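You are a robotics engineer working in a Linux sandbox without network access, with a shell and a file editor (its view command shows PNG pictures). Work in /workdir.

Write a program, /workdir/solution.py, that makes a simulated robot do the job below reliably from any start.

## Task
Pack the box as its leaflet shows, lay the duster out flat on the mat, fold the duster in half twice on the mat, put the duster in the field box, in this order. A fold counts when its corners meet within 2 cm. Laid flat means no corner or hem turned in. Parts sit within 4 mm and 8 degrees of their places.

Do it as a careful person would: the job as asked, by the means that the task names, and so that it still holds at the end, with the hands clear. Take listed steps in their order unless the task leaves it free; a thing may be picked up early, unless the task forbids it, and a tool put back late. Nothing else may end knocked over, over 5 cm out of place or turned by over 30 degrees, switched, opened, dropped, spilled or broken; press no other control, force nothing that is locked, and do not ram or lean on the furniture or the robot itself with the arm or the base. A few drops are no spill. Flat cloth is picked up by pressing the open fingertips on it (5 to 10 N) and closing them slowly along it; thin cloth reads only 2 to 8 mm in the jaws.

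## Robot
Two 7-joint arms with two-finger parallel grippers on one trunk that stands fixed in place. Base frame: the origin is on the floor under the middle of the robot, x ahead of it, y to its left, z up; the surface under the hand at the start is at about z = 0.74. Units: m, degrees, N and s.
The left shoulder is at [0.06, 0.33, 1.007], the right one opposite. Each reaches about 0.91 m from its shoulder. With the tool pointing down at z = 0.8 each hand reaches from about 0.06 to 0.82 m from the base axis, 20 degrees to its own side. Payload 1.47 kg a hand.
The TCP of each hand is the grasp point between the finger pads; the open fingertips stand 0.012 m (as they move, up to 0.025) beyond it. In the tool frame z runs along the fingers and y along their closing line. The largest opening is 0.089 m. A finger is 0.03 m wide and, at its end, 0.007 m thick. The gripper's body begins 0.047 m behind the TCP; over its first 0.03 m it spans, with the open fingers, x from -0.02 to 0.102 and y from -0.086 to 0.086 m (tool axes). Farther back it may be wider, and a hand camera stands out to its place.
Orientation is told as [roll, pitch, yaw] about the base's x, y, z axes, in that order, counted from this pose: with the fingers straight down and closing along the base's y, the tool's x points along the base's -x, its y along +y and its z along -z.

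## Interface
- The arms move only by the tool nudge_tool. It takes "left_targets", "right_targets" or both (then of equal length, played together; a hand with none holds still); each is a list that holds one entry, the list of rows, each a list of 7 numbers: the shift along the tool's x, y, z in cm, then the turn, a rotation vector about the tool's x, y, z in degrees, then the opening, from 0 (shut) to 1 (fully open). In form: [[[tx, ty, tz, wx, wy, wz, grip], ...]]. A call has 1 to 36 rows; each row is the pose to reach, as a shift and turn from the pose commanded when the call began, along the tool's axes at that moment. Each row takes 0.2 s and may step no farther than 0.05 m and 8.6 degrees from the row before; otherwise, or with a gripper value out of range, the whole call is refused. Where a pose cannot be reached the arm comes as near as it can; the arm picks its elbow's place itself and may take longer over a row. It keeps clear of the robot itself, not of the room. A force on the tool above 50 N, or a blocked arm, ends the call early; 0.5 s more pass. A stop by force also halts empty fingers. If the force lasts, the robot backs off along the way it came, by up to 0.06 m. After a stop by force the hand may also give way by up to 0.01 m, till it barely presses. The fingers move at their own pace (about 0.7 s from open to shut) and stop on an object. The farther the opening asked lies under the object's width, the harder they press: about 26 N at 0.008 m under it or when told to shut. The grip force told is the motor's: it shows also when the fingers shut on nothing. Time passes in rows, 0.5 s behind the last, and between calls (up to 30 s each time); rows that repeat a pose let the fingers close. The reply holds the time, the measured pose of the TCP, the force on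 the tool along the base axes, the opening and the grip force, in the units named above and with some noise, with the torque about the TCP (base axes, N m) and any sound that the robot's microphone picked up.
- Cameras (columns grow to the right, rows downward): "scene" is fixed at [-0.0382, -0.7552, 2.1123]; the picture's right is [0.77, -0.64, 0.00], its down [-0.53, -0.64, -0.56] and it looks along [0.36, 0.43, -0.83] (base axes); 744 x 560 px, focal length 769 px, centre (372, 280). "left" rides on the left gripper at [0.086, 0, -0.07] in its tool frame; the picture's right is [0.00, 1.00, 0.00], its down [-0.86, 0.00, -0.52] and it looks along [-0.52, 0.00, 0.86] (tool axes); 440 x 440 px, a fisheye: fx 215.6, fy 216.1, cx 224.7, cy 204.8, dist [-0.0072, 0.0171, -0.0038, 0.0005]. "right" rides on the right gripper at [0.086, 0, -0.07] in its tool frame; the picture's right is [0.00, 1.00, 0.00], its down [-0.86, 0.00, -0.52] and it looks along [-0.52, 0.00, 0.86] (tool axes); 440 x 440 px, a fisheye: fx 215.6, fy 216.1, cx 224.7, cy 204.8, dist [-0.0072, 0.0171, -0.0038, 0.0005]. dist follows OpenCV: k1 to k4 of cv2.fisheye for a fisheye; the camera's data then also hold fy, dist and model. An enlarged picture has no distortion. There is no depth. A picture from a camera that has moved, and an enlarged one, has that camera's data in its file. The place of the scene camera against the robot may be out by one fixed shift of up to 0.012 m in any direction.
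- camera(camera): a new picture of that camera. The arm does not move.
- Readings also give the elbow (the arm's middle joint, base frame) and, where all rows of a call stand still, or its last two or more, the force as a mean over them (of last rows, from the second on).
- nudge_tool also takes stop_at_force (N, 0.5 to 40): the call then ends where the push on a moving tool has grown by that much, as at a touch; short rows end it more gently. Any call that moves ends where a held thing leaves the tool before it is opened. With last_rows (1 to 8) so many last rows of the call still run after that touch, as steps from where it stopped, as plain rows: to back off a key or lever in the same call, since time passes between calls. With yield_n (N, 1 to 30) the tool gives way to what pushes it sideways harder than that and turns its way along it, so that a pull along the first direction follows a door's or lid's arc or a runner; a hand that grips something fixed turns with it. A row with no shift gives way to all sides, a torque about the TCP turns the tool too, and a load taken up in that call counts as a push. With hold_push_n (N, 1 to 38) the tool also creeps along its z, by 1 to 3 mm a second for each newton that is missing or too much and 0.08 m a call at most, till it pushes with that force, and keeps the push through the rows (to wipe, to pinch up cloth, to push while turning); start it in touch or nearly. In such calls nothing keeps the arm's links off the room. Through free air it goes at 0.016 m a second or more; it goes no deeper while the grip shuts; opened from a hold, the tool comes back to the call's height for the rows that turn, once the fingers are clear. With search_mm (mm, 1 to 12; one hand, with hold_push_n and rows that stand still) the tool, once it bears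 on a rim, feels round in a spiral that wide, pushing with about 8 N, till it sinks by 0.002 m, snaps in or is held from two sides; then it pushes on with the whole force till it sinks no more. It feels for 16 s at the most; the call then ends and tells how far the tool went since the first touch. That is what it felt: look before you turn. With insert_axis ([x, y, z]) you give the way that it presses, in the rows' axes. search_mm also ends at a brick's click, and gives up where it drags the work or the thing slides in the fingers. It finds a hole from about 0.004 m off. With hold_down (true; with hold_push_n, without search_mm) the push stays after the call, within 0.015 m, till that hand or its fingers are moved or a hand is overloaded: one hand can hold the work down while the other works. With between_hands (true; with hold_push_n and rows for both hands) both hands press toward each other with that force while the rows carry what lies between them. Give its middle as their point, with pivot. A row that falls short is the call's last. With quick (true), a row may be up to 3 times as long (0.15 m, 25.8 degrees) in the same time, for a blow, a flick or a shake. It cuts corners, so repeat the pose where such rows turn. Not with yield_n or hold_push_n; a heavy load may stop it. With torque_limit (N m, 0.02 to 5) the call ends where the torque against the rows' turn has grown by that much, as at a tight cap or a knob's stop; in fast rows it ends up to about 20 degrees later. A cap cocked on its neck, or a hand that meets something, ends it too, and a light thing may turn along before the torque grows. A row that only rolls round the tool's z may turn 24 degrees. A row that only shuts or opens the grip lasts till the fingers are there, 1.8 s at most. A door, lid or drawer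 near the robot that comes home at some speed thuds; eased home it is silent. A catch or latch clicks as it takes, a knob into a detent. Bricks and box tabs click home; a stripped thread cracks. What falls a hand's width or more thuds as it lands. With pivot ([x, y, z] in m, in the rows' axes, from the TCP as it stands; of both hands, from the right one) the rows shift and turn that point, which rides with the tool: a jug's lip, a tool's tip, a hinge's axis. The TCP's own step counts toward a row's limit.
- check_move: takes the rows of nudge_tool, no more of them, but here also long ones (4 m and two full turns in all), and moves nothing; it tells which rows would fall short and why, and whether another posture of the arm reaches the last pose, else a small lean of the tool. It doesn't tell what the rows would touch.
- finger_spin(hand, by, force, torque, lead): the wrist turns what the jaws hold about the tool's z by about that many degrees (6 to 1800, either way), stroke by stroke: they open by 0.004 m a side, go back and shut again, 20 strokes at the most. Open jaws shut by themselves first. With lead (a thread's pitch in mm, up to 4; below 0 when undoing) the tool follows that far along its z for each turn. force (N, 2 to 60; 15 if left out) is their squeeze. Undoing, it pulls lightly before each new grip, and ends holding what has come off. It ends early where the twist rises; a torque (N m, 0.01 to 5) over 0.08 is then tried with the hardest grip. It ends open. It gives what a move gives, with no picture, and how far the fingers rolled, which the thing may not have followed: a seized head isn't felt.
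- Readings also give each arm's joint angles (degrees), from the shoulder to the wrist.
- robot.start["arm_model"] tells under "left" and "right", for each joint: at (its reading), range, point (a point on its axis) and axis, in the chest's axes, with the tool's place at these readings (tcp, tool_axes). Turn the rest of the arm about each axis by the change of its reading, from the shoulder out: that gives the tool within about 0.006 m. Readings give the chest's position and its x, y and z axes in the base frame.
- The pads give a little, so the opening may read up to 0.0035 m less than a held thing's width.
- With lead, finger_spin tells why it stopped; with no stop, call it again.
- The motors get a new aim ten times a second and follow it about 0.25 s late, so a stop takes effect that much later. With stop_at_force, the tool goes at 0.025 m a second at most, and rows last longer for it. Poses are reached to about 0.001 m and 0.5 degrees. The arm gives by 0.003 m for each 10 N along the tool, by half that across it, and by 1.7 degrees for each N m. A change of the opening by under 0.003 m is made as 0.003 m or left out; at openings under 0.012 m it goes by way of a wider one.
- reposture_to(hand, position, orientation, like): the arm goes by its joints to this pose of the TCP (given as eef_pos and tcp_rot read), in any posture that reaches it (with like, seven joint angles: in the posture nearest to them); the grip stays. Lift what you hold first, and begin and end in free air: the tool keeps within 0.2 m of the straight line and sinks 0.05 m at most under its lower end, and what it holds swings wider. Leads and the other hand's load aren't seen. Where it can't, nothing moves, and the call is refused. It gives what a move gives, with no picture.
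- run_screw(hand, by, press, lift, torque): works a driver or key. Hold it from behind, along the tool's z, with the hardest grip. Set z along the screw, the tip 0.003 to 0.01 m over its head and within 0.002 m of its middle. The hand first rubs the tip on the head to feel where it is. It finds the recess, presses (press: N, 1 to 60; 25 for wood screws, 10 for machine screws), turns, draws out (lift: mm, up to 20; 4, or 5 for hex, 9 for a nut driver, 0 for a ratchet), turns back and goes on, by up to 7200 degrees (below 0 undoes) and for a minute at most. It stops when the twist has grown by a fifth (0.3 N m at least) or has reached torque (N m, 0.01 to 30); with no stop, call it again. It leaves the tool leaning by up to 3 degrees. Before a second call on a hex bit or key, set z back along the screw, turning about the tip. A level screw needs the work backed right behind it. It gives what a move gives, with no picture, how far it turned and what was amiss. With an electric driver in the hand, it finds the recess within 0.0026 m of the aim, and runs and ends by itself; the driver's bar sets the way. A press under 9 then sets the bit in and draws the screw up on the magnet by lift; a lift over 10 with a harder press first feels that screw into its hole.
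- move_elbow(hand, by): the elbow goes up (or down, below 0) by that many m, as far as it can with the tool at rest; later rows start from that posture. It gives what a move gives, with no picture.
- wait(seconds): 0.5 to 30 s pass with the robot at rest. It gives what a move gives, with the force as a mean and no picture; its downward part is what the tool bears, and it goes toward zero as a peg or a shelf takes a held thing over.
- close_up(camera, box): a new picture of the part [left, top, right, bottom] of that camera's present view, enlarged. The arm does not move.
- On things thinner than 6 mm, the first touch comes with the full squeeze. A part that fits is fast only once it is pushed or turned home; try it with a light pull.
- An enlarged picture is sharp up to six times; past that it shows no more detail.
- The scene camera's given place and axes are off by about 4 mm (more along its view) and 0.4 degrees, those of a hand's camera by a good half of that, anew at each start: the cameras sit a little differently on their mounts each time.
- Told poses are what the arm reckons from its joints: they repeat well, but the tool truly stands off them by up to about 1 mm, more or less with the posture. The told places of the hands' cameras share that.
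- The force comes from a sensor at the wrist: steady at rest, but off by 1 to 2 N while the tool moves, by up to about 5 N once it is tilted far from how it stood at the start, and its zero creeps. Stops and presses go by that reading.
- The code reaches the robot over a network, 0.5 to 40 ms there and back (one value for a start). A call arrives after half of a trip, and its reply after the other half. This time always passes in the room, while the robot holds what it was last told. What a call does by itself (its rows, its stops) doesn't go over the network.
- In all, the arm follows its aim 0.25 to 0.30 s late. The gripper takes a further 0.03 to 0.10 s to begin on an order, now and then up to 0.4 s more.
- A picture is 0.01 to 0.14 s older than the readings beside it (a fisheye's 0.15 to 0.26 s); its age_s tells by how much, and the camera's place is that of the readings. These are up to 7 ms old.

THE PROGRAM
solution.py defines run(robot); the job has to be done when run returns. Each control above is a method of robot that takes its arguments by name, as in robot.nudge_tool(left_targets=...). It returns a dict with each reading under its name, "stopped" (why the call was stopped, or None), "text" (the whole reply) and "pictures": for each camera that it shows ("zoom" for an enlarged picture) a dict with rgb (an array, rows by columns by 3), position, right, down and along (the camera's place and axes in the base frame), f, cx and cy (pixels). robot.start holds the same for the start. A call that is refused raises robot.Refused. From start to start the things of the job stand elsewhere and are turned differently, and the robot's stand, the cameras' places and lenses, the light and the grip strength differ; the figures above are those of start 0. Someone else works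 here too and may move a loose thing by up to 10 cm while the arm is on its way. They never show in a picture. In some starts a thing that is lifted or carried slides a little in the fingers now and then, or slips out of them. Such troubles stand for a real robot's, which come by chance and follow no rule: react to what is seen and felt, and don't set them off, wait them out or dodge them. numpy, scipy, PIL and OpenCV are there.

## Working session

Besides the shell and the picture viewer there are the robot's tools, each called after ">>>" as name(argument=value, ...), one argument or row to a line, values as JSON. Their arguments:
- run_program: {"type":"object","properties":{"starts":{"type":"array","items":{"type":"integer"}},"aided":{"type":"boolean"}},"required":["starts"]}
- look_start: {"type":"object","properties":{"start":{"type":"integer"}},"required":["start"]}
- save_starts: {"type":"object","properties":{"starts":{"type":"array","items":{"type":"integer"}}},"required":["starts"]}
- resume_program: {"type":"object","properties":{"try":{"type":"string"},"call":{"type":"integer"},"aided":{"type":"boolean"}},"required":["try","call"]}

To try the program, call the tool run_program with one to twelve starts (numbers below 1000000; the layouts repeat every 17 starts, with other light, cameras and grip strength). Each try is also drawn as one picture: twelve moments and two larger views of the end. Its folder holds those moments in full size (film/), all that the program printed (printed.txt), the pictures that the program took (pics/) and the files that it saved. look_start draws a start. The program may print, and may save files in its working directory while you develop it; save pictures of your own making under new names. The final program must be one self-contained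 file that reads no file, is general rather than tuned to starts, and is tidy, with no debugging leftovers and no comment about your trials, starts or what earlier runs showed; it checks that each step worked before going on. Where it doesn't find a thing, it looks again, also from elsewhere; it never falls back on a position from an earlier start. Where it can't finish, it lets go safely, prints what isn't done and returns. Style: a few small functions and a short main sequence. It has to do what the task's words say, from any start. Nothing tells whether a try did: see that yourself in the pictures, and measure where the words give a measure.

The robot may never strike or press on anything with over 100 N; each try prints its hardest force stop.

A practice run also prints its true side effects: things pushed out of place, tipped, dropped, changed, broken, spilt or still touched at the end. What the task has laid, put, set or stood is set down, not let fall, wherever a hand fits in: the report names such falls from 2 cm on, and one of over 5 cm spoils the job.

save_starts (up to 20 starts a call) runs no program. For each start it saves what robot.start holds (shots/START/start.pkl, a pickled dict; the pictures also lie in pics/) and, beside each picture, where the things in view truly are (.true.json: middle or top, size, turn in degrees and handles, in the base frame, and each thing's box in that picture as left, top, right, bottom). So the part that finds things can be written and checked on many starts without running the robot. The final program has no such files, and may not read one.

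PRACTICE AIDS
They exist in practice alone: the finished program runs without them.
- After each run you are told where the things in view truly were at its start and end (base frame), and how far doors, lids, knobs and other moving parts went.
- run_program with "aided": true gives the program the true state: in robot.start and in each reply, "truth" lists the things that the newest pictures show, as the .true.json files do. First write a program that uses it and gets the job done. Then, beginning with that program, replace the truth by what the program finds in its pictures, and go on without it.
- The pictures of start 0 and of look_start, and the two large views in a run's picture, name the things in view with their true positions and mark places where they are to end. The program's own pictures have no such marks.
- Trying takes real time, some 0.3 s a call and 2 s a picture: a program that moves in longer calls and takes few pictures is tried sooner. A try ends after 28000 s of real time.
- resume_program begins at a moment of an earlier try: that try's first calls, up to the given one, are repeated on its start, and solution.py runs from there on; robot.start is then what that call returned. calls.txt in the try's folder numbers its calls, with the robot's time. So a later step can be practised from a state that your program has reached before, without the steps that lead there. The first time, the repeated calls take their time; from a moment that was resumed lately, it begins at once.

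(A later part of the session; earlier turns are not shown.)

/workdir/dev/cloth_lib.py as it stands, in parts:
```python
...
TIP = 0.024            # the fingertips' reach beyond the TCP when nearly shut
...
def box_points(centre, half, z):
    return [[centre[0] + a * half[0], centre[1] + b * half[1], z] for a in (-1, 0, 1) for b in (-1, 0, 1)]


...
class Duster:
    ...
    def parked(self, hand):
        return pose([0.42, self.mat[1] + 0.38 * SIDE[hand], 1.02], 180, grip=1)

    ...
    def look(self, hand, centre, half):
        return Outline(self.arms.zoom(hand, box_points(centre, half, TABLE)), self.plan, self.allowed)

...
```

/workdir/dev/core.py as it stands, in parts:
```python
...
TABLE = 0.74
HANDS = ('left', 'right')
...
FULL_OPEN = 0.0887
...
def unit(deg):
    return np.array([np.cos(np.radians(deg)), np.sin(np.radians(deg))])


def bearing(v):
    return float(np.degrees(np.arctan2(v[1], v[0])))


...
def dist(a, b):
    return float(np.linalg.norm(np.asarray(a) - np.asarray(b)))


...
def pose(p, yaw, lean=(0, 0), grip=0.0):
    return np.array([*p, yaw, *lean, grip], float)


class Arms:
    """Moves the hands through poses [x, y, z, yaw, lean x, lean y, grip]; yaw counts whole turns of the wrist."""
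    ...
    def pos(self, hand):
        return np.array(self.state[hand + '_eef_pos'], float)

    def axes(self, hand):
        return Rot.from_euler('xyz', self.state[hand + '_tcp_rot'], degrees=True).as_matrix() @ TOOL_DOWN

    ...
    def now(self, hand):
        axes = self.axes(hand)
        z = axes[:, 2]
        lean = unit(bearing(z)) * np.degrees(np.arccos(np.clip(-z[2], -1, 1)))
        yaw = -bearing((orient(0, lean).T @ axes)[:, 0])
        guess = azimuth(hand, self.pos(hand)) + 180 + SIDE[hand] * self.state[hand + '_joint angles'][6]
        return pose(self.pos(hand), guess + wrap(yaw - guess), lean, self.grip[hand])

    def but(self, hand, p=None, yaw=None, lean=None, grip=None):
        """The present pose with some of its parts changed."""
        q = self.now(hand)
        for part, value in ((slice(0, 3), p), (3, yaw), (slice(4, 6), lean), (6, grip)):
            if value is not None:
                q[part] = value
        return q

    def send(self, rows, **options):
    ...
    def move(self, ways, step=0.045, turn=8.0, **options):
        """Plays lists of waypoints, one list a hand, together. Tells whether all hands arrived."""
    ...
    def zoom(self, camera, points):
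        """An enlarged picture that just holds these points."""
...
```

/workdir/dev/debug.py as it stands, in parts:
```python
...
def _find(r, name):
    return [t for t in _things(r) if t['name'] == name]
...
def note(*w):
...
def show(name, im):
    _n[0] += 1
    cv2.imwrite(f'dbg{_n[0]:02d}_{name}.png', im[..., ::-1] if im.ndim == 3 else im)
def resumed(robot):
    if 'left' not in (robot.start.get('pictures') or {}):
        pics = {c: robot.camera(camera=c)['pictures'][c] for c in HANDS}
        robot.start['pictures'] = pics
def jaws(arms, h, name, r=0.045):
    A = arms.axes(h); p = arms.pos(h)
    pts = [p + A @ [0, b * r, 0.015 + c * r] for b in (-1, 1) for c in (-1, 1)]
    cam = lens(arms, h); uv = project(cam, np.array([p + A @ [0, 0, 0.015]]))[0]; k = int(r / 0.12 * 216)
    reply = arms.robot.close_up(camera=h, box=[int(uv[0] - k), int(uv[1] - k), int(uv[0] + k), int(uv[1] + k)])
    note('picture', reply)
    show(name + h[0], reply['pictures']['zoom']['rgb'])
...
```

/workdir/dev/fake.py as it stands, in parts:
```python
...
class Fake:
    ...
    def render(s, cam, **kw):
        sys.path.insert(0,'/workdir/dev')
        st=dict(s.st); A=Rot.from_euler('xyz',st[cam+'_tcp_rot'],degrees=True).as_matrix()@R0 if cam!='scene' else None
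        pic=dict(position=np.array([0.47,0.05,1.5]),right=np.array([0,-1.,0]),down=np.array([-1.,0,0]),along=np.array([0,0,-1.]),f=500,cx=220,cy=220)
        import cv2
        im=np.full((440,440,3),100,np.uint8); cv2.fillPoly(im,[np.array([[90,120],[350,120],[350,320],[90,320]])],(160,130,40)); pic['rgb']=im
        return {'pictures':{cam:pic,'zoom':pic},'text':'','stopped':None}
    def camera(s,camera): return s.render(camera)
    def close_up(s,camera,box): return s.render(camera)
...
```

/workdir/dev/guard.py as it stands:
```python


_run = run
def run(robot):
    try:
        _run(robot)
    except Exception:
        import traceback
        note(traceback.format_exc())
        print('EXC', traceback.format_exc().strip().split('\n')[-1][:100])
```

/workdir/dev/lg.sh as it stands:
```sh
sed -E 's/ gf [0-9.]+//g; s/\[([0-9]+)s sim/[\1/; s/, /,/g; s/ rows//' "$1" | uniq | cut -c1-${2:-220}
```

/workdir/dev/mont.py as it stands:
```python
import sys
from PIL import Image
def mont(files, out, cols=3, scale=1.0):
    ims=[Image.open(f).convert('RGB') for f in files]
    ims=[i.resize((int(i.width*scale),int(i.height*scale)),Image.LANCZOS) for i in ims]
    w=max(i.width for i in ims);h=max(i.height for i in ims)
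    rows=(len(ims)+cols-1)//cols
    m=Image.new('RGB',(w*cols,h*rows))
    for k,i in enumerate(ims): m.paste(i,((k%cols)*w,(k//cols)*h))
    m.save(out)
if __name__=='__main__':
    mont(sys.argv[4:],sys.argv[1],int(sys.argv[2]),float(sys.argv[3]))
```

View /workdir/tmp/a.png

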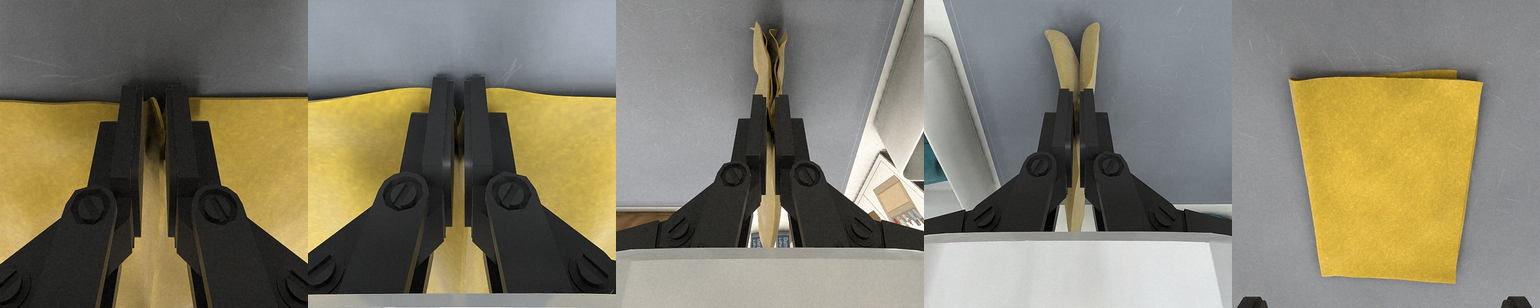

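```bash
cd /workdir; tail -3 runs/013_start4/calls.txt; cat > dev/e4.py <<'E'
UP = np.array([0, 0, 1, 0, 0, 0, 0.0])
def run(robot):
    resumed(robot)
    arms = Arms(robot)
    d = Duster(arms, [0.482, 0.024]); d.mid = 0.04
    o = d.look('left', [0.46, 0.03], (0.12, 0.13))
    edge = o.rim[abs(o.rim[:, 1] - o.centre[1]) < 0.02][:, 0].min()
    note('edge', edge, o.centre, o.rim.min(0), o.rim.max(0))
    g = 0.55; w = g * FULL_OPEN; inset = 0.032
    q = pose([edge + inset - w / 2, o.centre[1], 0.77], 90, grip=g)
    arms.move({'left': [d.parked('left')]}, quick=True)
    arms.move({'right': [q + 0.1 * UP]}, quick=True)
    arms.move({'right': [q + 0.02 * UP, q]})
    arms.send({'right': [q] * 5 + [q + [w / 2 * t, 0, 0, 0, 0, 0, -g * t] for t in np.arange(1, 9) / 8]}, hold_push_n=8)
    jaws(arms, 'right', 'shut')
    b = arms.pos('right')
    arms.move({'right': [arms.but('right', b + p) for p in ((0.03, 0, 0.08), (0.10, 0, 0.16), (0.10, 0, 0.24))]}, step=0.03)
    jaws(arms, 'right', 'up', 0.08)
    show('hang', arms.zoom('left', [arms.pos('right') + [a, 0, c] for a in (-0.12, 0.12) for c in (0, -0.2)])['rgb'])
    Y = -0.421
    arms.move({'right': [arms.but('right', p) for p in ((0.39, -0.15, 1.01), (0.39, Y, 1.01), (0.415, Y, 0.93), (0.41, Y, 0.90))]}, step=0.03)
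    jaws(arms, 'right', 'box', 0.12)
    arms.move({'right': [arms.but('right', p) for p in ((0.30, Y, 0.80), (0.283, Y, 0.78))]}, step=0.02)
    arms.move({'right': [arms.but('right', grip=0.2), arms.but('right', arms.pos('right') + [0, 0, 0.08], grip=0.2)]})
    arms.move({'right': [pose([0.34, Y - 0.02, 0.98], 90, grip=1)]})
    show('end', arms.zoom('right', box_points([0.36, Y], (0.14, 0.14), 0.76))['rgb'])
E
cat dev/core.py dev/debug.py dev/cloth_lib.py dev/e4.py dev/guard.py > solution.py; python3 dev/fake.py
```

```text
67 117.2 s nudge_tool
68 119.5 s nudge_tool
69 119.5 s close_up
sim 21.000000000000004 calls 10
```

>>> resume_program(
  try="013_start4",
  call=68,
  aided=true,
)

```text
start 4: the program ran to its end; ended at 138 s after 13 calls; force stops 0; side effects: pit cloth is still touched; picture: runs/014_start4/film.png
truly, at the start (base frame, m): flight pack middle [0.573, -0.399, 0.795], turned -76.0 degrees; flight pack middle [0.629, -0.392, 0.795], turned -90.0 degrees; glue bottle middle [0.649, -0.498, 0.791], turned 60.0 degrees; propeller tube middle [0.657, -0.307, 0.807], turned -171.0 degrees; cell checker middle [0.582, -0.488, 0.778], turned 131.0 degrees; duster middle [0.688, 0.021, 0.763], its own corners [[0.624, 0.107, 0.741], [0.597, 0.017, 0.748], [0.799, -0.068, 0.741], [0.64, 0.078, 0.784]], 18% lying open; mat top [0.482, 0.024, 0.74], turned -90.0 degrees; field box top [0.343, -0.421, 0.746], turned -90.0 degrees; field box middle [0.375, -0.421, 0.763], turned -90.0 degrees; field box leaflet middle [0.861, -0.318, 0.873], turned -95.0 degrees; teal t-shirt middle [0.881, 0.114, 0.779], its own corners (two of the hem, then the upper outer ends) [[0.8, 0.119, 0.746], [0.876, 0.137, 0.745], [0.897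, 0.015, 0.745], [0.82, 0.187, 0.747]], the middle of its top edge [0.973, 0.061, 0.746], 17% lying open; laundry tub middle [0.872, 0.104, 0.782], turned -90.0 degrees; folded teal t-shirt middle [0.378, 0.461, 0.771], turned -89.0 degrees; folded teal t-shirt middle [0.376, 0.453, 0.75], turned -91.0 degrees
truly, at the end (base frame, m): flight pack middle [0.573, -0.399, 0.795], turned -76.0 degrees; flight pack middle [0.629, -0.392, 0.795], turned -90.0 degrees; glue bottle middle [0.649, -0.498, 0.791], turned 60.0 degrees; propeller tube middle [0.657, -0.307, 0.807], turned -171.0 degrees; cell checker middle [0.582, -0.488, 0.778], turned 131.0 degrees; duster middle [0.402, -0.416, 0.809], its own corners [[0.441, -0.343, 0.752], [0.358, -0.353, 0.747], [0.382, -0.357, 0.753], [0.436, -0.345, 0.747]], 10% lying open; mat top [0.482, 0.024, 0.74], turned -90.0 degrees; field box top [0.343, -0.421, 0.746], turned -90.0 degrees; field box middle [0.375, -0.421, 0.763], turned -90.0 degrees; folded teal t-shirt middle [0.378, 0.461, 0.771], turned -89.0 degrees; folded teal t-shirt middle [0.376, 0.453, 0.75], turned -91.0 degrees; charging chart middle [0.243, -0.764, 0.873], turned 0.0 degrees
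EXC Refused: 474 is not a number from 0 to 440
```

```bash
cd /workdir; R=$(ls -d runs/* | tail -1); sh dev/lg.sh $R/log.txt | sed -E 's/ l \[.* \| r/ r/' ; python3 dev/mont.py tmp/a.png 5 0.7 $R/dbg*.png
```

```text
  picture TRUTH [[0.539,0.128,0.754],[0.519,0.136,0.741],[0.539,0.129,0.741],[0.539,0.125,0.753]] open 0.26 top 0.768
edge 0.38099965413290704 [0.464 0.023] [ 0.378 -0.092] [0.548 0.136]
  [132 122.1] 5 r [0.4212,-0.3551,1.021] [-0.2,0.0,180.0] F [-0.3,-0.4,0.4] w 0.0888
  [136 124.4] 5 r [0.3884,0.021,0.8694] [0.2,0.0,90.0] F [-0.1,-0.3,0.4] w 0.0488
  [141 126.4] 3 r [0.3889,0.0235,0.7694] [-0.3,0.2,90.1] F [0.0,-0.3,0.2] w 0.0488
  [160 129.5] 13 r [0.4128,0.0241,0.768] [0.1,-0.2,90.0] F [-2.5,-0.4,8.2] w 0.0044
  picture TRUTH [[0.543,0.13,0.754],[0.524,0.138,0.741],[0.544,0.131,0.741],[0.543,0.127,0.752]] open 0.24 top 0.769
  [189 132.3] 10 r [0.5131,0.0231,1.0048] [0.1,-0.1,90.0] F [0.0,0.3,-0.2] w 0.004
  picture TRUTH [[0.51,0.09,0.829],[0.476,0.091,0.83],[0.493,0.073,0.822],[0.511,0.088,0.827]] open 0.07 top 0.995
  picture TRUTH [[0.51,0.09,0.829],[0.476,0.092,0.83],[0.493,0.074,0.822],[0.51,0.089,0.827]] open 0.07 top 0.995
  [234 137.5] 23 r [0.409,-0.4201,0.9] [0.1,-0.1,90.0] F [-0.5,-0.4,0.1] w 0.004
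Traceback (most recent call last):
  File "solution.py",line 435,in run
    _run(robot)
    ~~~~^^^^^^^
  File "solution.py",line 425,in run
    jaws(arms,'right','box',0.12)
    ~~~~^^^^^^^^^^^^^^^^^^^^^^^^^^^^
  File "solution.py",line 224,in jaws
    reply = arms.robot.close_up(camera=h,box=[int(uv[0] - k),int(uv[1] - k),int(uv[0] + k),int(uv[1] + k)])
Refused: 474 is not a number from 0 to 440
```

View /workdir/tmp/a.png

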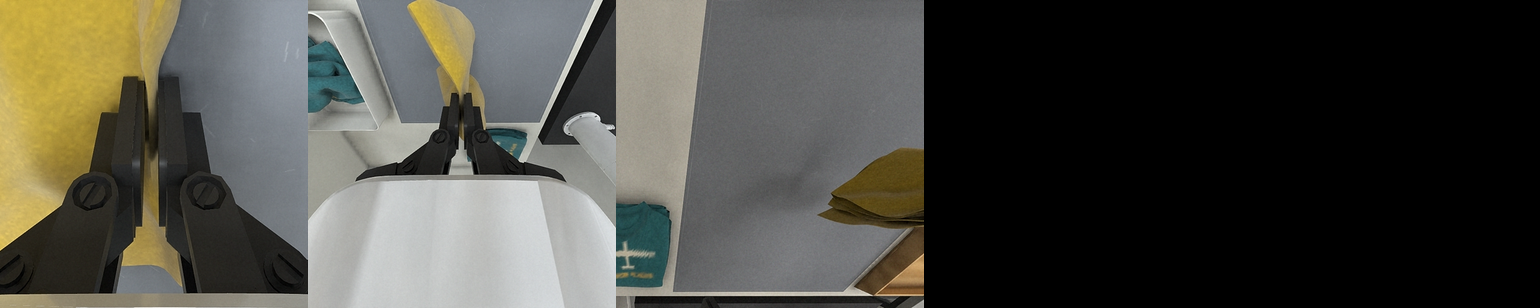

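```bash
cd /workdir; sed -i 's/box=\[int(uv\[0\] - k), int(uv\[1\] - k), int(uv\[0\] + k), int(uv\[1\] + k)\]/box=[int(np.clip(v, 0, 440)) for v in (uv[0] - k, uv[1] - k, uv[0] + k, uv[1] + k)]/' dev/debug.py; cat > dev/e4.py <<'E'
UP = np.array([0, 0, 1, 0, 0, 0, 0.0])
def run(robot):
    resumed(robot)
    arms = Arms(robot)
    d = Duster(arms, [0.482, 0.024]); d.mid = 0.04
    edge, X = -0.078, 0.462
    g = 0.55; w = g * FULL_OPEN; inset = 0.030
    q = pose([X, edge + inset - w / 2, 0.77], 180, grip=g)
    arms.move({'left': [d.parked('left')], 'right': [q + 0.2 * UP + [0, -0.1, 0, 0, 0, 0, 0]]}, quick=True)
    arms.move({'right': [q + 0.1 * UP, q + 0.02 * UP, q]})
    arms.send({'right': [q] * 5 + [q + [0, w / 2 * t, 0, 0, 0, 0, -g * t] for t in np.arange(1, 9) / 8]}, hold_push_n=8)
    jaws(arms, 'right', 'shut', 0.06)
    Y = -0.421
    go = lambda *pts, **k: arms.move({'right': [arms.but('right', p, lean=(10, 0)) for p in pts]}, **k)
    go((X - 0.02, -0.1, 0.81), (0.36, -0.18, 0.84), (0.34, -0.26, 0.85), step=0.03)
    jaws(arms, 'right', 'up', 0.1)
    go((0.34, Y + 0.02, 0.85), (0.34, Y - 0.05, 0.82), step=0.03)
    jaws(arms, 'right', 'box', 0.12)
    go((0.34, Y - 0.085, 0.795), (0.34, Y - 0.088, 0.779), step=0.015)
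    jaws(arms, 'right', 'low', 0.12)
    arms.move({'right': [arms.but('right', grip=0.2), arms.but('right', arms.pos('right') + [0, 0, 0.08], grip=0.2)]})
    arms.move({'right': [pose([0.34, Y - 0.02, 0.98], 90, grip=1)]})
    show('end', arms.zoom('right', box_points([0.36, Y], (0.14, 0.14), 0.76))['rgb'])
E
cat dev/core.py dev/debug.py dev/cloth_lib.py dev/e4.py dev/guard.py > solution.py; python3 dev/fake.py
```

```text
sim 18.1 calls 9
```

>>> resume_program(
  try="013_start4",
  call=68,
  aided=true,
)

```text
start 4: the program ran to its end; ended at 139 s after 15 calls; force stops 0; side effects: none; picture: runs/015_start4/film.png
truly, at the start (base frame, m): flight pack middle [0.573, -0.399, 0.795], turned -76.0 degrees; flight pack middle [0.629, -0.392, 0.795], turned -90.0 degrees; glue bottle middle [0.649, -0.498, 0.791], turned 60.0 degrees; propeller tube middle [0.657, -0.307, 0.807], turned -171.0 degrees; cell checker middle [0.582, -0.488, 0.778], turned 131.0 degrees; duster middle [0.688, 0.021, 0.763], its own corners [[0.624, 0.107, 0.741], [0.597, 0.017, 0.748], [0.799, -0.068, 0.741], [0.64, 0.078, 0.784]], 18% lying open; mat top [0.482, 0.024, 0.74], turned -90.0 degrees; field box top [0.343, -0.421, 0.746], turned -90.0 degrees; field box middle [0.375, -0.421, 0.763], turned -90.0 degrees; field box leaflet middle [0.861, -0.318, 0.873], turned -95.0 degrees; teal t-shirt middle [0.881, 0.114, 0.779], its own corners (two of the hem, then the upper outer ends) [[0.8, 0.119, 0.746], [0.876, 0.137, 0.745], [0.897, 0.015, 0.745], [0.82, 0.187, 0.747]], the middle of its top edge [0.973, 0.061, 0.746], 17% lying open; laundry tub middle [0.872, 0.104, 0.782], turned -90.0 degrees; folded teal t-shirt middle [0.378, 0.461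, 0.771], turned -89.0 degrees; folded teal t-shirt middle [0.376, 0.453, 0.75], turned -91.0 degrees
truly, at the end (base frame, m): flight pack middle [0.573, -0.399, 0.795], turned -76.0 degrees; flight pack middle [0.629, -0.392, 0.795], turned -90.0 degrees; glue bottle middle [0.649, -0.498, 0.791], turned 60.0 degrees; propeller tube middle [0.657, -0.307, 0.807], turned -171.0 degrees; cell checker middle [0.582, -0.488, 0.778], turned 131.0 degrees; duster middle [0.343, -0.392, 0.754], its own corners [[0.417, -0.323, 0.76], [0.312, -0.31, 0.819], [0.353, -0.293, 0.812], [0.414, -0.322, 0.759]], 26% lying open; mat top [0.482, 0.024, 0.74], turned -90.0 degrees; field box top [0.343, -0.421, 0.746], turned -90.0 degrees; field box middle [0.375, -0.421, 0.763], turned -90.0 degrees; folded teal t-shirt middle [0.378, 0.461, 0.771], turned -89.0 degrees; folded teal t-shirt middle [0.376, 0.453, 0.75], turned -91.0 degrees; charging chart middle [0.243, -0.764, 0.873], turned 0.0 degrees
```

```bash
cd /workdir; R=$(ls -d runs/* | tail -1); sh dev/lg.sh $R/log.txt | sed -E 's/ l \[.* \| r/ r/' ; python3 dev/mont.py tmp/a.png 5 0.7 $R/dbg*.png
```

```text
  [11 122.0] 5 r [0.461,-0.1742,0.9689] [0.0,0.1,179.8] F [-0.2,-0.3,0.5] w 0.0488
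  [19 124.8] 7 r [0.462,-0.0721,0.7697] [0.1,-0.2,-179.7] F [-0.2,-0.2,0.4] w 0.0488
  [41 127.9] 13 r [0.4634,-0.0496,0.768] [0.1,0.4,179.9] F [0.1,-3.4,8.2] w 0.008
  picture TRUTH [[0.538,0.127,0.755],[0.519,0.136,0.741],[0.539,0.129,0.741],[0.539,0.125,0.753]] open 0.25 top 0.769
  [58 130.5] 10 r [0.3384,-0.2587,0.8474] [0.0,9.6,-179.9] F [-0.1,0.0,0.3] w 0.002
  picture TRUTH [[0.447,-0.121,0.756],[0.417,-0.053,0.741],[0.438,-0.059,0.741],[0.447,-0.121,0.754]] open 0.26 top 0.839
  [76 132.7] 8 r [0.34,-0.4716,0.8192] [0.1,10.0,179.7] F [-0.2,0.0,0.0] w 0.002
  picture TRUTH [[0.425,-0.312,0.771],[0.348,-0.244,0.741],[0.387,-0.265,0.751],[0.423,-0.311,0.77]] open 0.24 top 0.815
  [88 134.3] 5 r [0.3402,-0.508,0.7795] [-0.2,10.3,179.7] F [-0.4,0.0,0.6] w 0.002
  picture TRUTH [[0.417,-0.324,0.76],[0.314,-0.268,0.806],[0.355,-0.283,0.808],[0.414,-0.322,0.759]] open 0.27 top 0.808
  [96 135.9] 3 r [0.34,-0.5082,0.8595] [-0.1,10.3,179.7] F [-0.1,-0.1,0.3] w 0.018
  [101 138.8] 12 r [0.3405,-0.4406,0.9799] [0.3,-0.1,90.2] F [0.8,-0.6,0.7] w 0.0884
  picture TRUTH [[0.417,-0.323,0.76],[0.312,-0.31,0.819],[0.353,-0.293,0.812],[0.414,-0.322,0.759]] open 0.26 top 0.819
```

View /workdir/tmp/a.png

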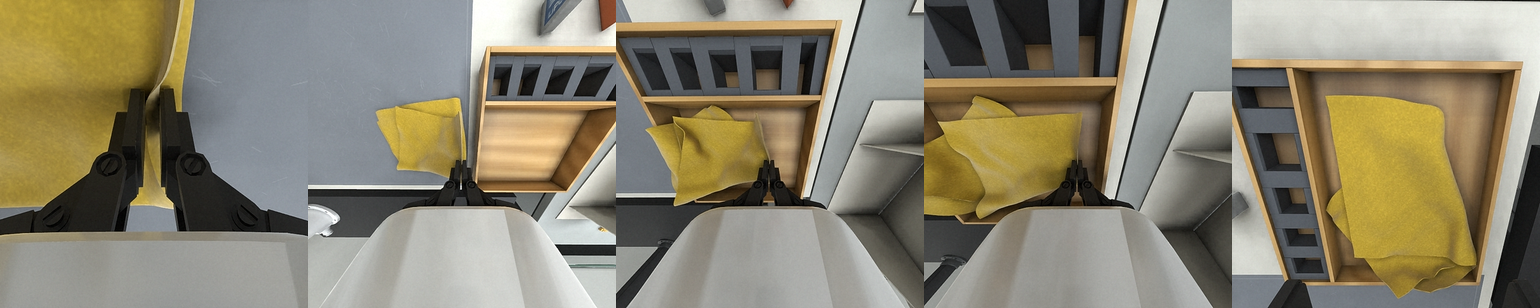

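```bash
cd /workdir; cat > dev/e4.py <<'E'
UP = np.array([0, 0, 1, 0, 0, 0, 0.0])
def pinch(arms, low, force=10, n=8):
    arms.move({h: [q + 0.1 * UP] for h, q in low.items()}, quick=True)
    arms.move({h: [q + 0.02 * UP, q] for h, q in low.items()})
    arms.send({h: [q] * 5 + [np.r_[q[:2], q[2] + 0.0002 * (i % 2), q[3:6], g] for i, g in enumerate(np.linspace(q[6], 0, n + 1)[1:])] for h, q in low.items()}, hold_push_n=force)
def top(arms, d, c, half, name):
    arms.move({'left': [pose([c[0], c[1] + 0.02, 1.0], 270, grip=1)], 'right': [d.parked('right')]}, quick=True)
    show(name, arms.zoom('left', box_points(c, half, TABLE))['rgb'])
    return np.array(_find(arms.robot.camera(camera='left'), 'duster')[0]['own_corners'])[:, :2]
def carry(arms, start, legs, step=0.03):
    """legs: (centre x, y, height of the tips, turn, lean)"""
    c = np.mean([q[:2] for q in start.values()], 0)
    ways = {}
    for h, q in start.items():
        r = dist(q[:2], c); b = bearing(q[:2] - c)
        ways[h] = [pose([*(np.array([x, y]) + r * unit(b + t) - np.array(lean) / 57.3 * TIP), TABLE + z + TIP * np.cos(np.radians(np.hypot(*lean)))], q[3] + t, lean) for x, y, z, t, lean in legs]
    arms.move(ways, step=step)
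def run(robot):
    resumed(robot)
    arms = Arms(robot)
    d = Duster(arms, [0.482, 0.024]); d.mid = 0.04
    a, b = np.array([0.4965, 0.2385]), np.array([0.4903, -0.1645])
    u = bearing(a - b); N = (0, 0)
    pinch(arms, {'left': pose([*(a - 0.006 * unit(u)), 0.768], u + 180, grip=0.55), 'right': pose([*(b + 0.006 * unit(u)), 0.768], u + 180, grip=0.55)})
    q = {h: arms.now(h) for h in HANDS}; t = -u
    carry(arms, q, [(0.49, 0.04, 0.08, 0, N), (0.49, 0.04, 0.16, 0, N)] + [(0.47, 0.04 - 0.1 * k, 0.16, t * k, N) for k in np.arange(1, 7) / 6])
    for h in HANDS: jaws(arms, h, 'up', 0.06)
    carry(arms, q, [(0.47, -0.05, 0.135, t, N), (0.47, 0.0, 0.11, t, N), (0.47, 0.10, 0.03, t, (0, -25)), (0.47, 0.13, 0.008, t, (0, -35))], 0.025)
    arms.move({h: [arms.but(h, grip=0.2), arms.but(h, arms.pos(h) - 0.05 * arms.axes(h)[:, 2], grip=0.2)] for h in HANDS})
    C = top(arms, d, [0.47, 0.06], (0.22, 0.1), 'fold1')
    o = d.look('left', [0.47, 0.06], (0.22, 0.1))
    hem = C.mean(0); X = hem[0] - 0.002
    edge = o.rim[abs(o.rim[:, 0] - X) < 0.02][:, 1].max()
    note('hem', hem, 'edge', edge)
    sk = bearing((C[0] + C[1] - C[2] - C[3]))
    a = hem + [-0.002, 0]; b = a + (edge - hem[1]) * unit(sk + 90)
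    pinch(arms, {'left': pose([*(b - [0, 0.004]), 0.768], 270 + sk, grip=0.55), 'right': pose([*(a + [0, 0.002]), 0.768], 90 + sk, grip=0.55)})
    q = {h: arms.now(h) for h in HANDS}; y = (a[1] + b[1]) / 2
    carry(arms, q, [(X, y, 0.1, 0, N), (X - 0.03, y, 0.21, 0, N), (0.36, y, 0.21, 0, N)])
    for h in HANDS: jaws(arms, h, 'up', 0.06)
    carry(arms, q, [(0.37, y, 0.185, 0, N), (0.42, y, 0.16, 0, N), (0.57, y, 0.035, 0, (-25, 0)), (0.60, y, 0.01, 0, (-35, 0))], 0.025)
    arms.move({h: [arms.but(h, grip=0.2), arms.but(h, arms.pos(h) - 0.05 * arms.axes(h)[:, 2], grip=0.2)] for h in HANDS})
    top(arms, d, [0.51, y], (0.13, 0.11), 'fold2')
E
cat dev/core.py dev/debug.py dev/cloth_lib.py dev/e4.py dev/guard.py > solution.py; sed -i "s/return {'pictures':{cam:pic,'zoom':pic},/return {'truth':[dict(name='duster',own_corners=[[.67,-.01,.74],[.67,-.01,.74],[.27,-.01,.74],[.27,-.01,.74]],lies_open=1,top_z=.75)],'pictures':{cam:pic,'zoom':pic},/" dev/fake.py; python3 dev/fake.py
```

```text
REACH left [ 0.663 -0.038  0.924] 0.652
REACH left [ 0.666 -0.06   0.924] 0.665
REACH left [ 0.666 -0.055  0.912] 0.659
REACH left [ 0.666 -0.05   0.899] 0.654
REACH left [ 0.666 -0.033  0.891] 0.644
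REACH right [ 0.598 -0.007  0.783] 0.668
REACH right [ 0.615 -0.007  0.77 ] 0.703
REACH left [0.629 0.244 0.79 ] 0.654
REACH left [0.643 0.244 0.811] 0.669
REACH right [ 0.615 -0.007  0.77 ] 0.703
REACH right [ 0.629 -0.007  0.79 ] 0.716
REACH right [ 0.643 -0.007  0.811] 0.73
REACH right [ 0.606 -0.065  0.846] 0.655
sim 34.300000000000004 calls 15
```

```bash
cd /workdir; python3 - <<'E'
s=open('dev/e4.py').read()
s=s.replace("(0.47, 0.04 - 0.1 * k, 0.16, t * k, N)","(0.455, 0.04 - 0.04 * k, 0.16, t * k, N)")
s=s.replace("[(0.47, -0.05, 0.135, t, N), (0.47, 0.0, 0.11, t, N), (0.47, 0.10, 0.03, t, (0, -25)), (0.47, 0.13, 0.008, t, (0, -35))]","[(0.455, 0.01, 0.135, t, N), (0.455, 0.05, 0.11, t, N), (0.455, 0.14, 0.03, t, (0, -25)), (0.455, 0.165, 0.008, t, (0, -35))]")
s=s.replace("[0.47, 0.06]","[0.455, 0.09]")
s=s.replace("(X - 0.03, y, 0.21, 0, N), (0.36, y, 0.21, 0, N)","(X + 0.03, y, 0.21, 0, N), (0.58, y, 0.21, 0, N)")
s=s.replace("[(0.37, y, 0.185, 0, N), (0.42, y, 0.16, 0, N), (0.57, y, 0.035, 0, (-25, 0)), (0.60, y, 0.01, 0, (-35, 0))]","[(0.57, y, 0.185, 0, N), (0.52, y, 0.16, 0, N), (0.37, y, 0.035, 0, (25, 0)), (0.34, y, 0.01, 0, (35, 0))]")
s=s.replace("top(arms, d, [0.51, y]","top(arms, d, [0.43, y]")
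open('dev/e4.py','w').write(s)
E
cat dev/core.py dev/debug.py dev/cloth_lib.py dev/e4.py dev/guard.py > solution.py; python3 dev/fake.py
```

```text
REACH right [0.26  0.208 0.809] 0.647
sim 33.300000000000004 calls 15
```

>>> resume_program(
  try="007_start4",
  call=40,
  aided=true,
)

```text
start 4: the program ran to its end; ended at 130 s after 25 calls; force stops 0; side effects: none; picture: runs/016_start4/film.png
truly, at the start (base frame, m): flight pack middle [0.573, -0.399, 0.795], turned -76.0 degrees; flight pack middle [0.629, -0.392, 0.795], turned -90.0 degrees; glue bottle middle [0.649, -0.498, 0.791], turned 60.0 degrees; propeller tube middle [0.657, -0.307, 0.807], turned -171.0 degrees; cell checker middle [0.582, -0.488, 0.778], turned 131.0 degrees; duster middle [0.688, 0.021, 0.763], its own corners [[0.624, 0.107, 0.741], [0.597, 0.017, 0.748], [0.799, -0.068, 0.741], [0.64, 0.078, 0.784]], 18% lying open; mat top [0.482, 0.024, 0.74], turned -90.0 degrees; field box top [0.343, -0.421, 0.746], turned -90.0 degrees; field box middle [0.375, -0.421, 0.763], turned -90.0 degrees; field box leaflet middle [0.861, -0.318, 0.873], turned -95.0 degrees; teal t-shirt middle [0.881, 0.114, 0.779], its own corners (two of the hem, then the upper outer ends) [[0.8, 0.119, 0.746], [0.876, 0.137, 0.745], [0.897, 0.015, 0.745], [0.82, 0.187, 0.747]], the middle of its top edge [0.973, 0.061, 0.746], 17% lying open; laundry tub middle [0.872, 0.104, 0.782], turned -90.0 degrees; folded teal t-shirt middle [0.378, 0.461, 0.771], turned -89.0 degrees; folded teal t-shirt middle [0.376, 0.453, 0.75], turned -91.0 degrees
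truly, at the end (base frame, m): flight pack middle [0.573, -0.399, 0.795], turned -76.0 degrees; flight pack middle [0.629, -0.392, 0.795], turned -90.0 degrees; glue bottle middle [0.649, -0.498, 0.791], turned 60.0 degrees; propeller tube middle [0.657, -0.307, 0.807], turned -171.0 degrees; cell checker middle [0.582, -0.488, 0.778], turned 131.0 degrees; duster middle [0.438, 0.105, 0.747], its own corners [[0.524, 0.018, 0.747], [0.56, 0.079, 0.749], [0.538, 0.076, 0.742], [0.492, 0.042, 0.741]], 28% lying open; mat top [0.482, 0.024, 0.74], turned -90.0 degrees; field box top [0.343, -0.421, 0.746], turned -90.0 degrees; field box middle [0.375, -0.421, 0.763], turned -90.0 degrees; folded teal t-shirt middle [0.378, 0.461, 0.771], turned -89.0 degrees; folded teal t-shirt middle [0.376, 0.453, 0.75], turned -91.0 degrees
```

```bash
cd /workdir; R=$(ls -d runs/* | tail -1); sh dev/lg.sh $R/log.txt ; python3 dev/mont.py tmp/a.png 3 0.8 $R/dbg*.png
```

```text
  [9 78.3] 5 l [0.4946,0.2336,0.8671] [-0.2,-0.1,-90.8] F [-0.2,-0.2,-0.2] w 0.0484 | r [0.4916,-0.1594,0.867] [0.1,-0.2,-91.0] F [-0.1,0.2,0.3] w 0.0488
  [13 80.2] 3 l [0.4955,0.2316,0.7696] [-0.1,0.1,-90.9] F [-0.3,0.0,0.0] w 0.0484 | r [0.4905,-0.1582,0.7681] [0.2,-0.1,-91.1] F [0.0,0.1,0.3] w 0.0488
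  [52 89.6] 13 l [0.4994,0.2319,0.7663] [0.6,0.0,-91.2] F [-0.5,-0.2,9.9] w 0.006 | r [0.4927,-0.1577,0.7663] [0.2,0.3,-90.9] F [-0.9,-0.1,10.3] w 0.0024
  [83 94.1] 19 l [0.6503,0.0017,0.9157] [0.1,-0.6,-179.9] F [-0.2,-0.1,-0.2] w 0.0024 | r [0.2579,-0.0005,0.92] [0.3,-0.2,-179.7] F [0.0,-0.1,0.1] w 0.0024
  picture TRUTH [[0.658,-0.005,0.751],[0.653,0.006,0.747],[0.246,-0.017,0.756],[0.254,-0.013,0.761]] open 0.11 top 0.909
  picture TRUTH [[0.658,-0.007,0.751],[0.653,0.01,0.747],[0.246,-0.018,0.756],[0.254,-0.014,0.761]] open 0.11 top 0.909
  [116 98.8] 11 l [0.6505,0.1715,0.7757] [32.2,0.3,179.4] F [-0.2,0.2,0.1] w 0.0024 | r [0.2603,0.1796,0.7676] [35.0,0.1,179.7] F [0.0,0.2,0.0] w 0.0024
  NOTE ['left hand out of reach,approached as far as the arm can: row 11 (row 11: the arm would meet the other arm; short by 0.011 m and 3.0 degrees)']
  [123 100.2] 3 l [0.6502,0.1977,0.818] [32.2,0.3,179.5] F [0.0,0.0,0.0] w 0.0172 | r [0.261,0.2084,0.8094] [34.8,0.0,179.6] F [0.2,0.1,-0.3] w 0.0176
  [128 103.5] 7 l [0.4553,0.1094,1.0002] [0.0,-0.1,-90.0] F [-0.2,0.0,0.1] w 0.0888 | r [0.4228,-0.3541,1.0206] [0.2,0.0,-179.8] F [0.0,-0.1,0.2] w 0.0888
  picture TRUTH [[0.66,0.019,0.745],[0.658,0.018,0.741],[0.253,0.042,0.759],[0.251,0.03,0.754]] open 0.5 top 0.761
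hem [0.456 0.027] edge 0.17200000000000004
  [135 106.2] 5 l [0.4598,0.167,0.8685] [0.2,0.2,-92.1] F [-0.3,0.1,0.1] w 0.0488 | r [0.4537,0.0277,0.8685] [0.3,-0.1,87.4] F [-0.2,-0.2,0.2] w 0.0488
  [141 108.2] 3 l [0.4592,0.1687,0.768] [-0.3,0.0,-92.6] F [-0.1,-0.1,0.1] w 0.0492 | r [0.4534,0.0293,0.7675] [-0.2,0.0,87.8] F [-0.2,-0.3,0.3] w 0.0488
  [186 116.3] 13 l [0.4625,0.1661,0.7675] [0.6,-0.8,-92.6] F [0.5,-1.1,8.7] w 0.006 | r [0.454,0.032,0.7675] [-0.2,-0.1,87.7] F [-2.3,-0.7,10.5] w 0.0064
  [204 120.1] 12 l [0.5828,0.1659,0.967] [-0.3,0.7,-92.6] F [-0.2,0.0,-0.1] w 0.0036 | r [0.5749,0.0306,0.9681] [0.1,0.2,87.6] F [-0.2,-0.1,0.2] w 0.0024
  picture TRUTH [[0.588,0.026,0.754],[0.551,0.081,0.741],[0.544,0.081,0.75],[0.555,0.027,0.759]] open 0.08 top 0.958
  picture TRUTH [[0.588,0.026,0.754],[0.551,0.081,0.741],[0.544,0.081,0.75],[0.553,0.027,0.759]] open 0.08 top 0.958
  [231 124.8] 15 l [0.3289,0.1661,0.7711] [34.8,1.6,-92.0] F [-0.3,0.0,0.3] w 0.0032 | r [0.3212,0.033,0.7708] [-34.9,-1.5,87.8] F [-0.2,0.0,0.5] w 0.0024
  [238 126.3] 3 l [0.3008,0.1658,0.8121] [34.7,1.6,-92.0] F [-0.3,0.1,0.0] w 0.0172 | r [0.292,0.0337,0.8111] [-34.8,-1.5,87.8] F [-0.2,-0.3,0.4] w 0.0176
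  [241 129.5] 6 l [0.4299,0.1196,1.0002] [0.0,-0.1,-90.1] F [-0.1,0.0,0.1] w 0.0888 | r [0.4213,-0.3546,1.0213] [0.2,0.0,179.9] F [-0.3,-0.1,0.4] w 0.0888
  picture TRUTH [[0.524,0.018,0.747],[0.56,0.079,0.749],[0.538,0.076,0.742],[0.492,0.042,0.741]] open 0.28 top 0.771
```

View /workdir/tmp/a.png

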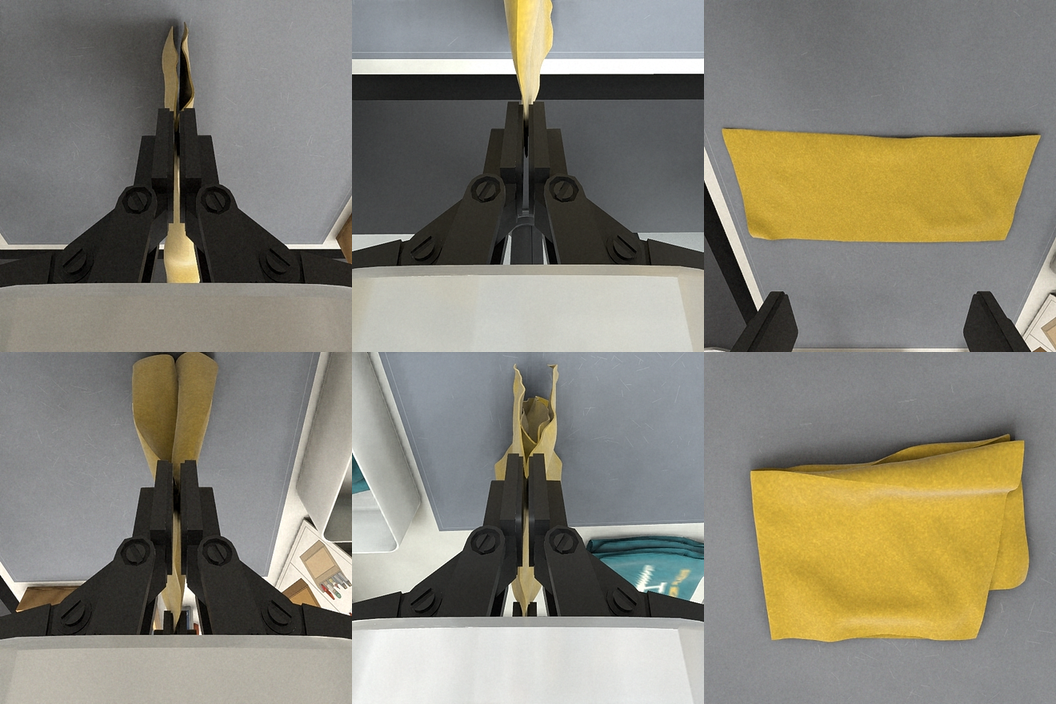

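```bash
cd /workdir; cat > dev/e4.py <<'E'
UP = np.array([0, 0, 1, 0, 0, 0, 0.0])
def lens_(arms):
    C = np.array(_find(arms.robot.close_up(camera='scene', box=[0, 0, 744, 560]), 'duster')[0]['own_corners'])
    return np.array([C[0, 0], C[1, 0], C[3, 0], C[2, 0]])
def run(robot):
    resumed(robot)
    arms = Arms(robot)
    arms.move({'left': [pose([0.5, 0.125, 0.87], 270, grip=0.45)]}, quick=True)
    C = lens_(arms)
    for x, force, g, inset, n in ((0.495, 3, 0.6, 0.0, 12), (0.405, 6, 0.6, 0.0, 12), (0.58, 6, 0.6, -0.008, 12)):
        note('test', x, force, g, inset)
        q = pose([x, 0.125 - inset, 0.768], 270, grip=g)
        arms.move({'left': [q + 0.025 * UP]}); arms.move({'left': [q]})
        arms.send({'left': [q] * 8}, hold_push_n=force)
        for a, b in ((g, g / 2), (g / 2, 0)):
            q = arms.now('left')
            arms.send({'left': [np.r_[q[0], q[1] + 0.0006 * (i % 2), q[2:6], v] for i, v in enumerate(np.linspace(a, b, n // 2 + 1)[1:])]}, hold_push_n=force)
            D = lens_(arms); note('  take top', ((C - D)[:2] * [1, -1] * 1000).round(), 'low', ((C - D)[2:] * [1, -1] * 1000).round())
        arms.move({'left': [arms.but('left', arms.pos('left') + [0, 0, 0.025])]})
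        jaws(arms, 'left', 'up', 0.05)
        arms.move({'left': [arms.but('left', q[:3] + [0, 0, 0.003])]})
        arms.move({'left': [arms.but('left', grip=0.2), arms.but('left', arms.pos('left') + [0, 0, 0.04], grip=0.2)]})
        C = lens_(arms)
E
cat dev/core.py dev/debug.py dev/cloth_lib.py dev/e4.py dev/guard.py > solution.py; python3 dev/fake.py
```

```text
sim 32.8 calls 26
```

>>> resume_program(
  try="010_start4",
  call=55,
  aided=true,
)

```text
start 4: the program ran to its end; ended at 144 s after 40 calls; force stops 0; side effects: none; picture: runs/017_start4/film.png
truly, at the start (base frame, m): flight pack middle [0.573, -0.399, 0.795], turned -76.0 degrees; flight pack middle [0.629, -0.392, 0.795], turned -90.0 degrees; glue bottle middle [0.649, -0.498, 0.791], turned 60.0 degrees; propeller tube middle [0.657, -0.307, 0.807], turned -171.0 degrees; cell checker middle [0.582, -0.488, 0.778], turned 131.0 degrees; duster middle [0.688, 0.021, 0.763], its own corners [[0.624, 0.107, 0.741], [0.597, 0.017, 0.748], [0.799, -0.068, 0.741], [0.64, 0.078, 0.784]], 18% lying open; mat top [0.482, 0.024, 0.74], turned -90.0 degrees; field box top [0.343, -0.421, 0.746], turned -90.0 degrees; field box middle [0.375, -0.421, 0.763], turned -90.0 degrees; field box leaflet middle [0.861, -0.318, 0.873], turned -95.0 degrees; teal t-shirt middle [0.881, 0.114, 0.779], its own corners (two of the hem, then the upper outer ends) [[0.8, 0.119, 0.746], [0.876, 0.137, 0.745], [0.897, 0.015, 0.745], [0.82, 0.187, 0.747]], the middle of its top edge [0.973, 0.061, 0.746], 17% lying open; laundry tub middle [0.872, 0.104, 0.782], turned -90.0 degrees; folded teal t-shirt middle [0.378, 0.461, 0.771], turned -89.0 degrees; folded teal t-shirt middle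 [0.376, 0.453, 0.75], turned -91.0 degrees
truly, at the end (base frame, m): flight pack middle [0.573, -0.399, 0.795], turned -76.0 degrees; flight pack middle [0.629, -0.392, 0.795], turned -90.0 degrees; glue bottle middle [0.649, -0.498, 0.791], turned 60.0 degrees; propeller tube middle [0.657, -0.307, 0.807], turned -171.0 degrees; cell checker middle [0.582, -0.488, 0.778], turned 131.0 degrees; duster middle [0.497, 0.045, 0.744], its own corners [[0.621, 0.153, 0.742], [0.368, 0.148, 0.744], [0.358, 0.136, 0.751], [0.62, 0.145, 0.743]], 46% lying open; mat top [0.482, 0.024, 0.74], turned -90.0 degrees; field box top [0.343, -0.421, 0.746], turned -90.0 degrees; field box middle [0.375, -0.421, 0.763], turned -90.0 degrees; laundry tub middle [0.872, 0.104, 0.782], turned -90.0 degrees; teal t-shirt middle [0.881, 0.114, 0.779], its own corners (two of the hem, then the upper outer ends) [[0.8, 0.119, 0.746], [0.876, 0.137, 0.745], [0.897, 0.015, 0.745], [0.82, 0.187, 0.747]], the middle of its top edge [0.973, 0.061, 0.746], 17% lying open; folded teal t-shirt middle [0.378, 0.461, 0.771], turned -89.0 degrees; folded teal t-shirt middle [0.376, 0.453, 0.75], turned -91.0 degrees
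```

```bash
cd /workdir; R=$(ls -d runs/* | tail -1); sh dev/lg.sh $R/log.txt | sed -E 's/ \| r.*//' | grep -v pic; python3 dev/mont.py tmp/a.png 3 0.8 $R/dbg*.png
```

```text
  [7 97.3] 2 l [0.4995,0.1244,0.8714] [0.1,-0.2,-90.0] F [-0.1,0.0,0.2] w 0.0396
test 0.495 3 0.6 0.0
  [9 98.5] 2 l [0.4954,0.1251,0.7928] [0.1,-0.2,-90.0] F [0.0,0.0,0.2] w 0.0528
  [12 99.2] 1 l [0.4952,0.1249,0.7683] [-0.3,0.1,-90.1] F [0.1,0.4,-0.3] w 0.0528
  [21 101.4] 8 l [0.4951,0.1247,0.7652] [0.1,0.0,-90.0] F [-0.9,0.4,3.1] w 0.0532
  [46 109.3] 6 l [0.4953,0.1255,0.7681] [0.3,-0.1,-90.0] F [0.7,-0.8,2.9] w 0.026
  take top [13. 15.] low [13. 14.]
  [55 111.9] 6 l [0.4946,0.126,0.768] [-0.1,0.0,-90.0] F [0.0,-0.5,3.4] w 0.0116
  take top [20. 21.] low [19. 20.]
  [59 112.7] 1 l [0.4945,0.1264,0.7917] [0.1,0.0,-89.9] F [0.2,0.1,0.5] w 0.0116
  [64 113.4] 1 l [0.4957,0.125,0.7711] [0.2,0.0,-90.0] F [0.4,-0.1,-0.1] w 0.0116
  [81 119.2] 2 l [0.4947,0.1258,0.8113] [0.2,-0.1,-90.0] F [-0.4,0.1,-0.5] w 0.0176
test 0.405 6 0.6 0.0
  [86 120.5] 3 l [0.4055,0.1244,0.7935] [0.0,0.2,-89.9] F [-0.1,0.1,0.0] w 0.0536
  [88 121.4] 1 l [0.4049,0.1246,0.7675] [-0.1,0.3,-90.0] F [-0.5,0.0,0.0] w 0.0536
  [96 123.5] 8 l [0.4067,0.125,0.765] [0.0,-0.5,-89.9] F [-0.3,1.5,6.4] w 0.0536
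  [103 125.5] 6 l [0.4065,0.1249,0.7679] [0.0,-0.5,-90.0] F [-1.2,-0.3,6.5] w 0.026
  take top [-1. 15.] low [ 0. 16.]
  [114 127.5] 6 l [0.4068,0.1258,0.7685] [0.2,-0.5,-90.1] F [-0.1,-0.7,5.6] w 0.0044
  take top [-2. 17.] low [-1. 21.]
  [120 128.3] 1 l [0.4058,0.1266,0.7903] [0.0,-0.3,-90.1] F [-0.2,-0.1,0.0] w 0.0044
  [129 129.1] 1 l [0.4062,0.1246,0.7717] [0.0,-0.3,-90.1] F [-0.4,0.0,0.1] w 0.0044
  [135 131.0] 2 l [0.4062,0.1248,0.8109] [0.0,-0.3,-90.1] F [-0.3,-0.1,0.1] w 0.0172
test 0.58 6 0.6 -0.008
  [139 132.6] 4 l [0.5795,0.1335,0.7931] [0.1,0.1,-89.7] F [-0.3,0.1,0.1] w 0.0528
  [142 133.5] 1 l [0.58,0.1328,0.7673] [0.1,-0.1,-90.2] F [-0.1,0.1,-0.1] w 0.0528
  [151 135.6] 8 l [0.5806,0.1326,0.7647] [0.2,-0.2,-90.2] F [-1.3,0.2,5.5] w 0.0532
  [161 138.2] 6 l [0.582,0.133,0.7679] [0.4,-0.1,-90.2] F [-0.3,0.3,7.2] w 0.0264
  take top [11. -3.] low [10. -3.]
  [175 141.3] 6 l [0.582,0.134,0.7682] [0.4,-0.1,-90.0] F [0.6,0.0,5.8] w 0.01
  take top [20. -4.] low [20. -4.]
  [182 142.2] 1 l [0.5805,0.1345,0.7893] [0.1,0.0,-90.0] F [0.0,-0.2,-0.1] w 0.0092
  [188 143.0] 1 l [0.5815,0.133,0.7705] [0.0,0.0,-89.9] F [-0.1,0.2,0.3] w 0.0088
  [194 144.2] 2 l [0.5815,0.1333,0.8096] [0.0,0.0,-90.0] F [-0.9,0.4,-0.2] w 0.018
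```

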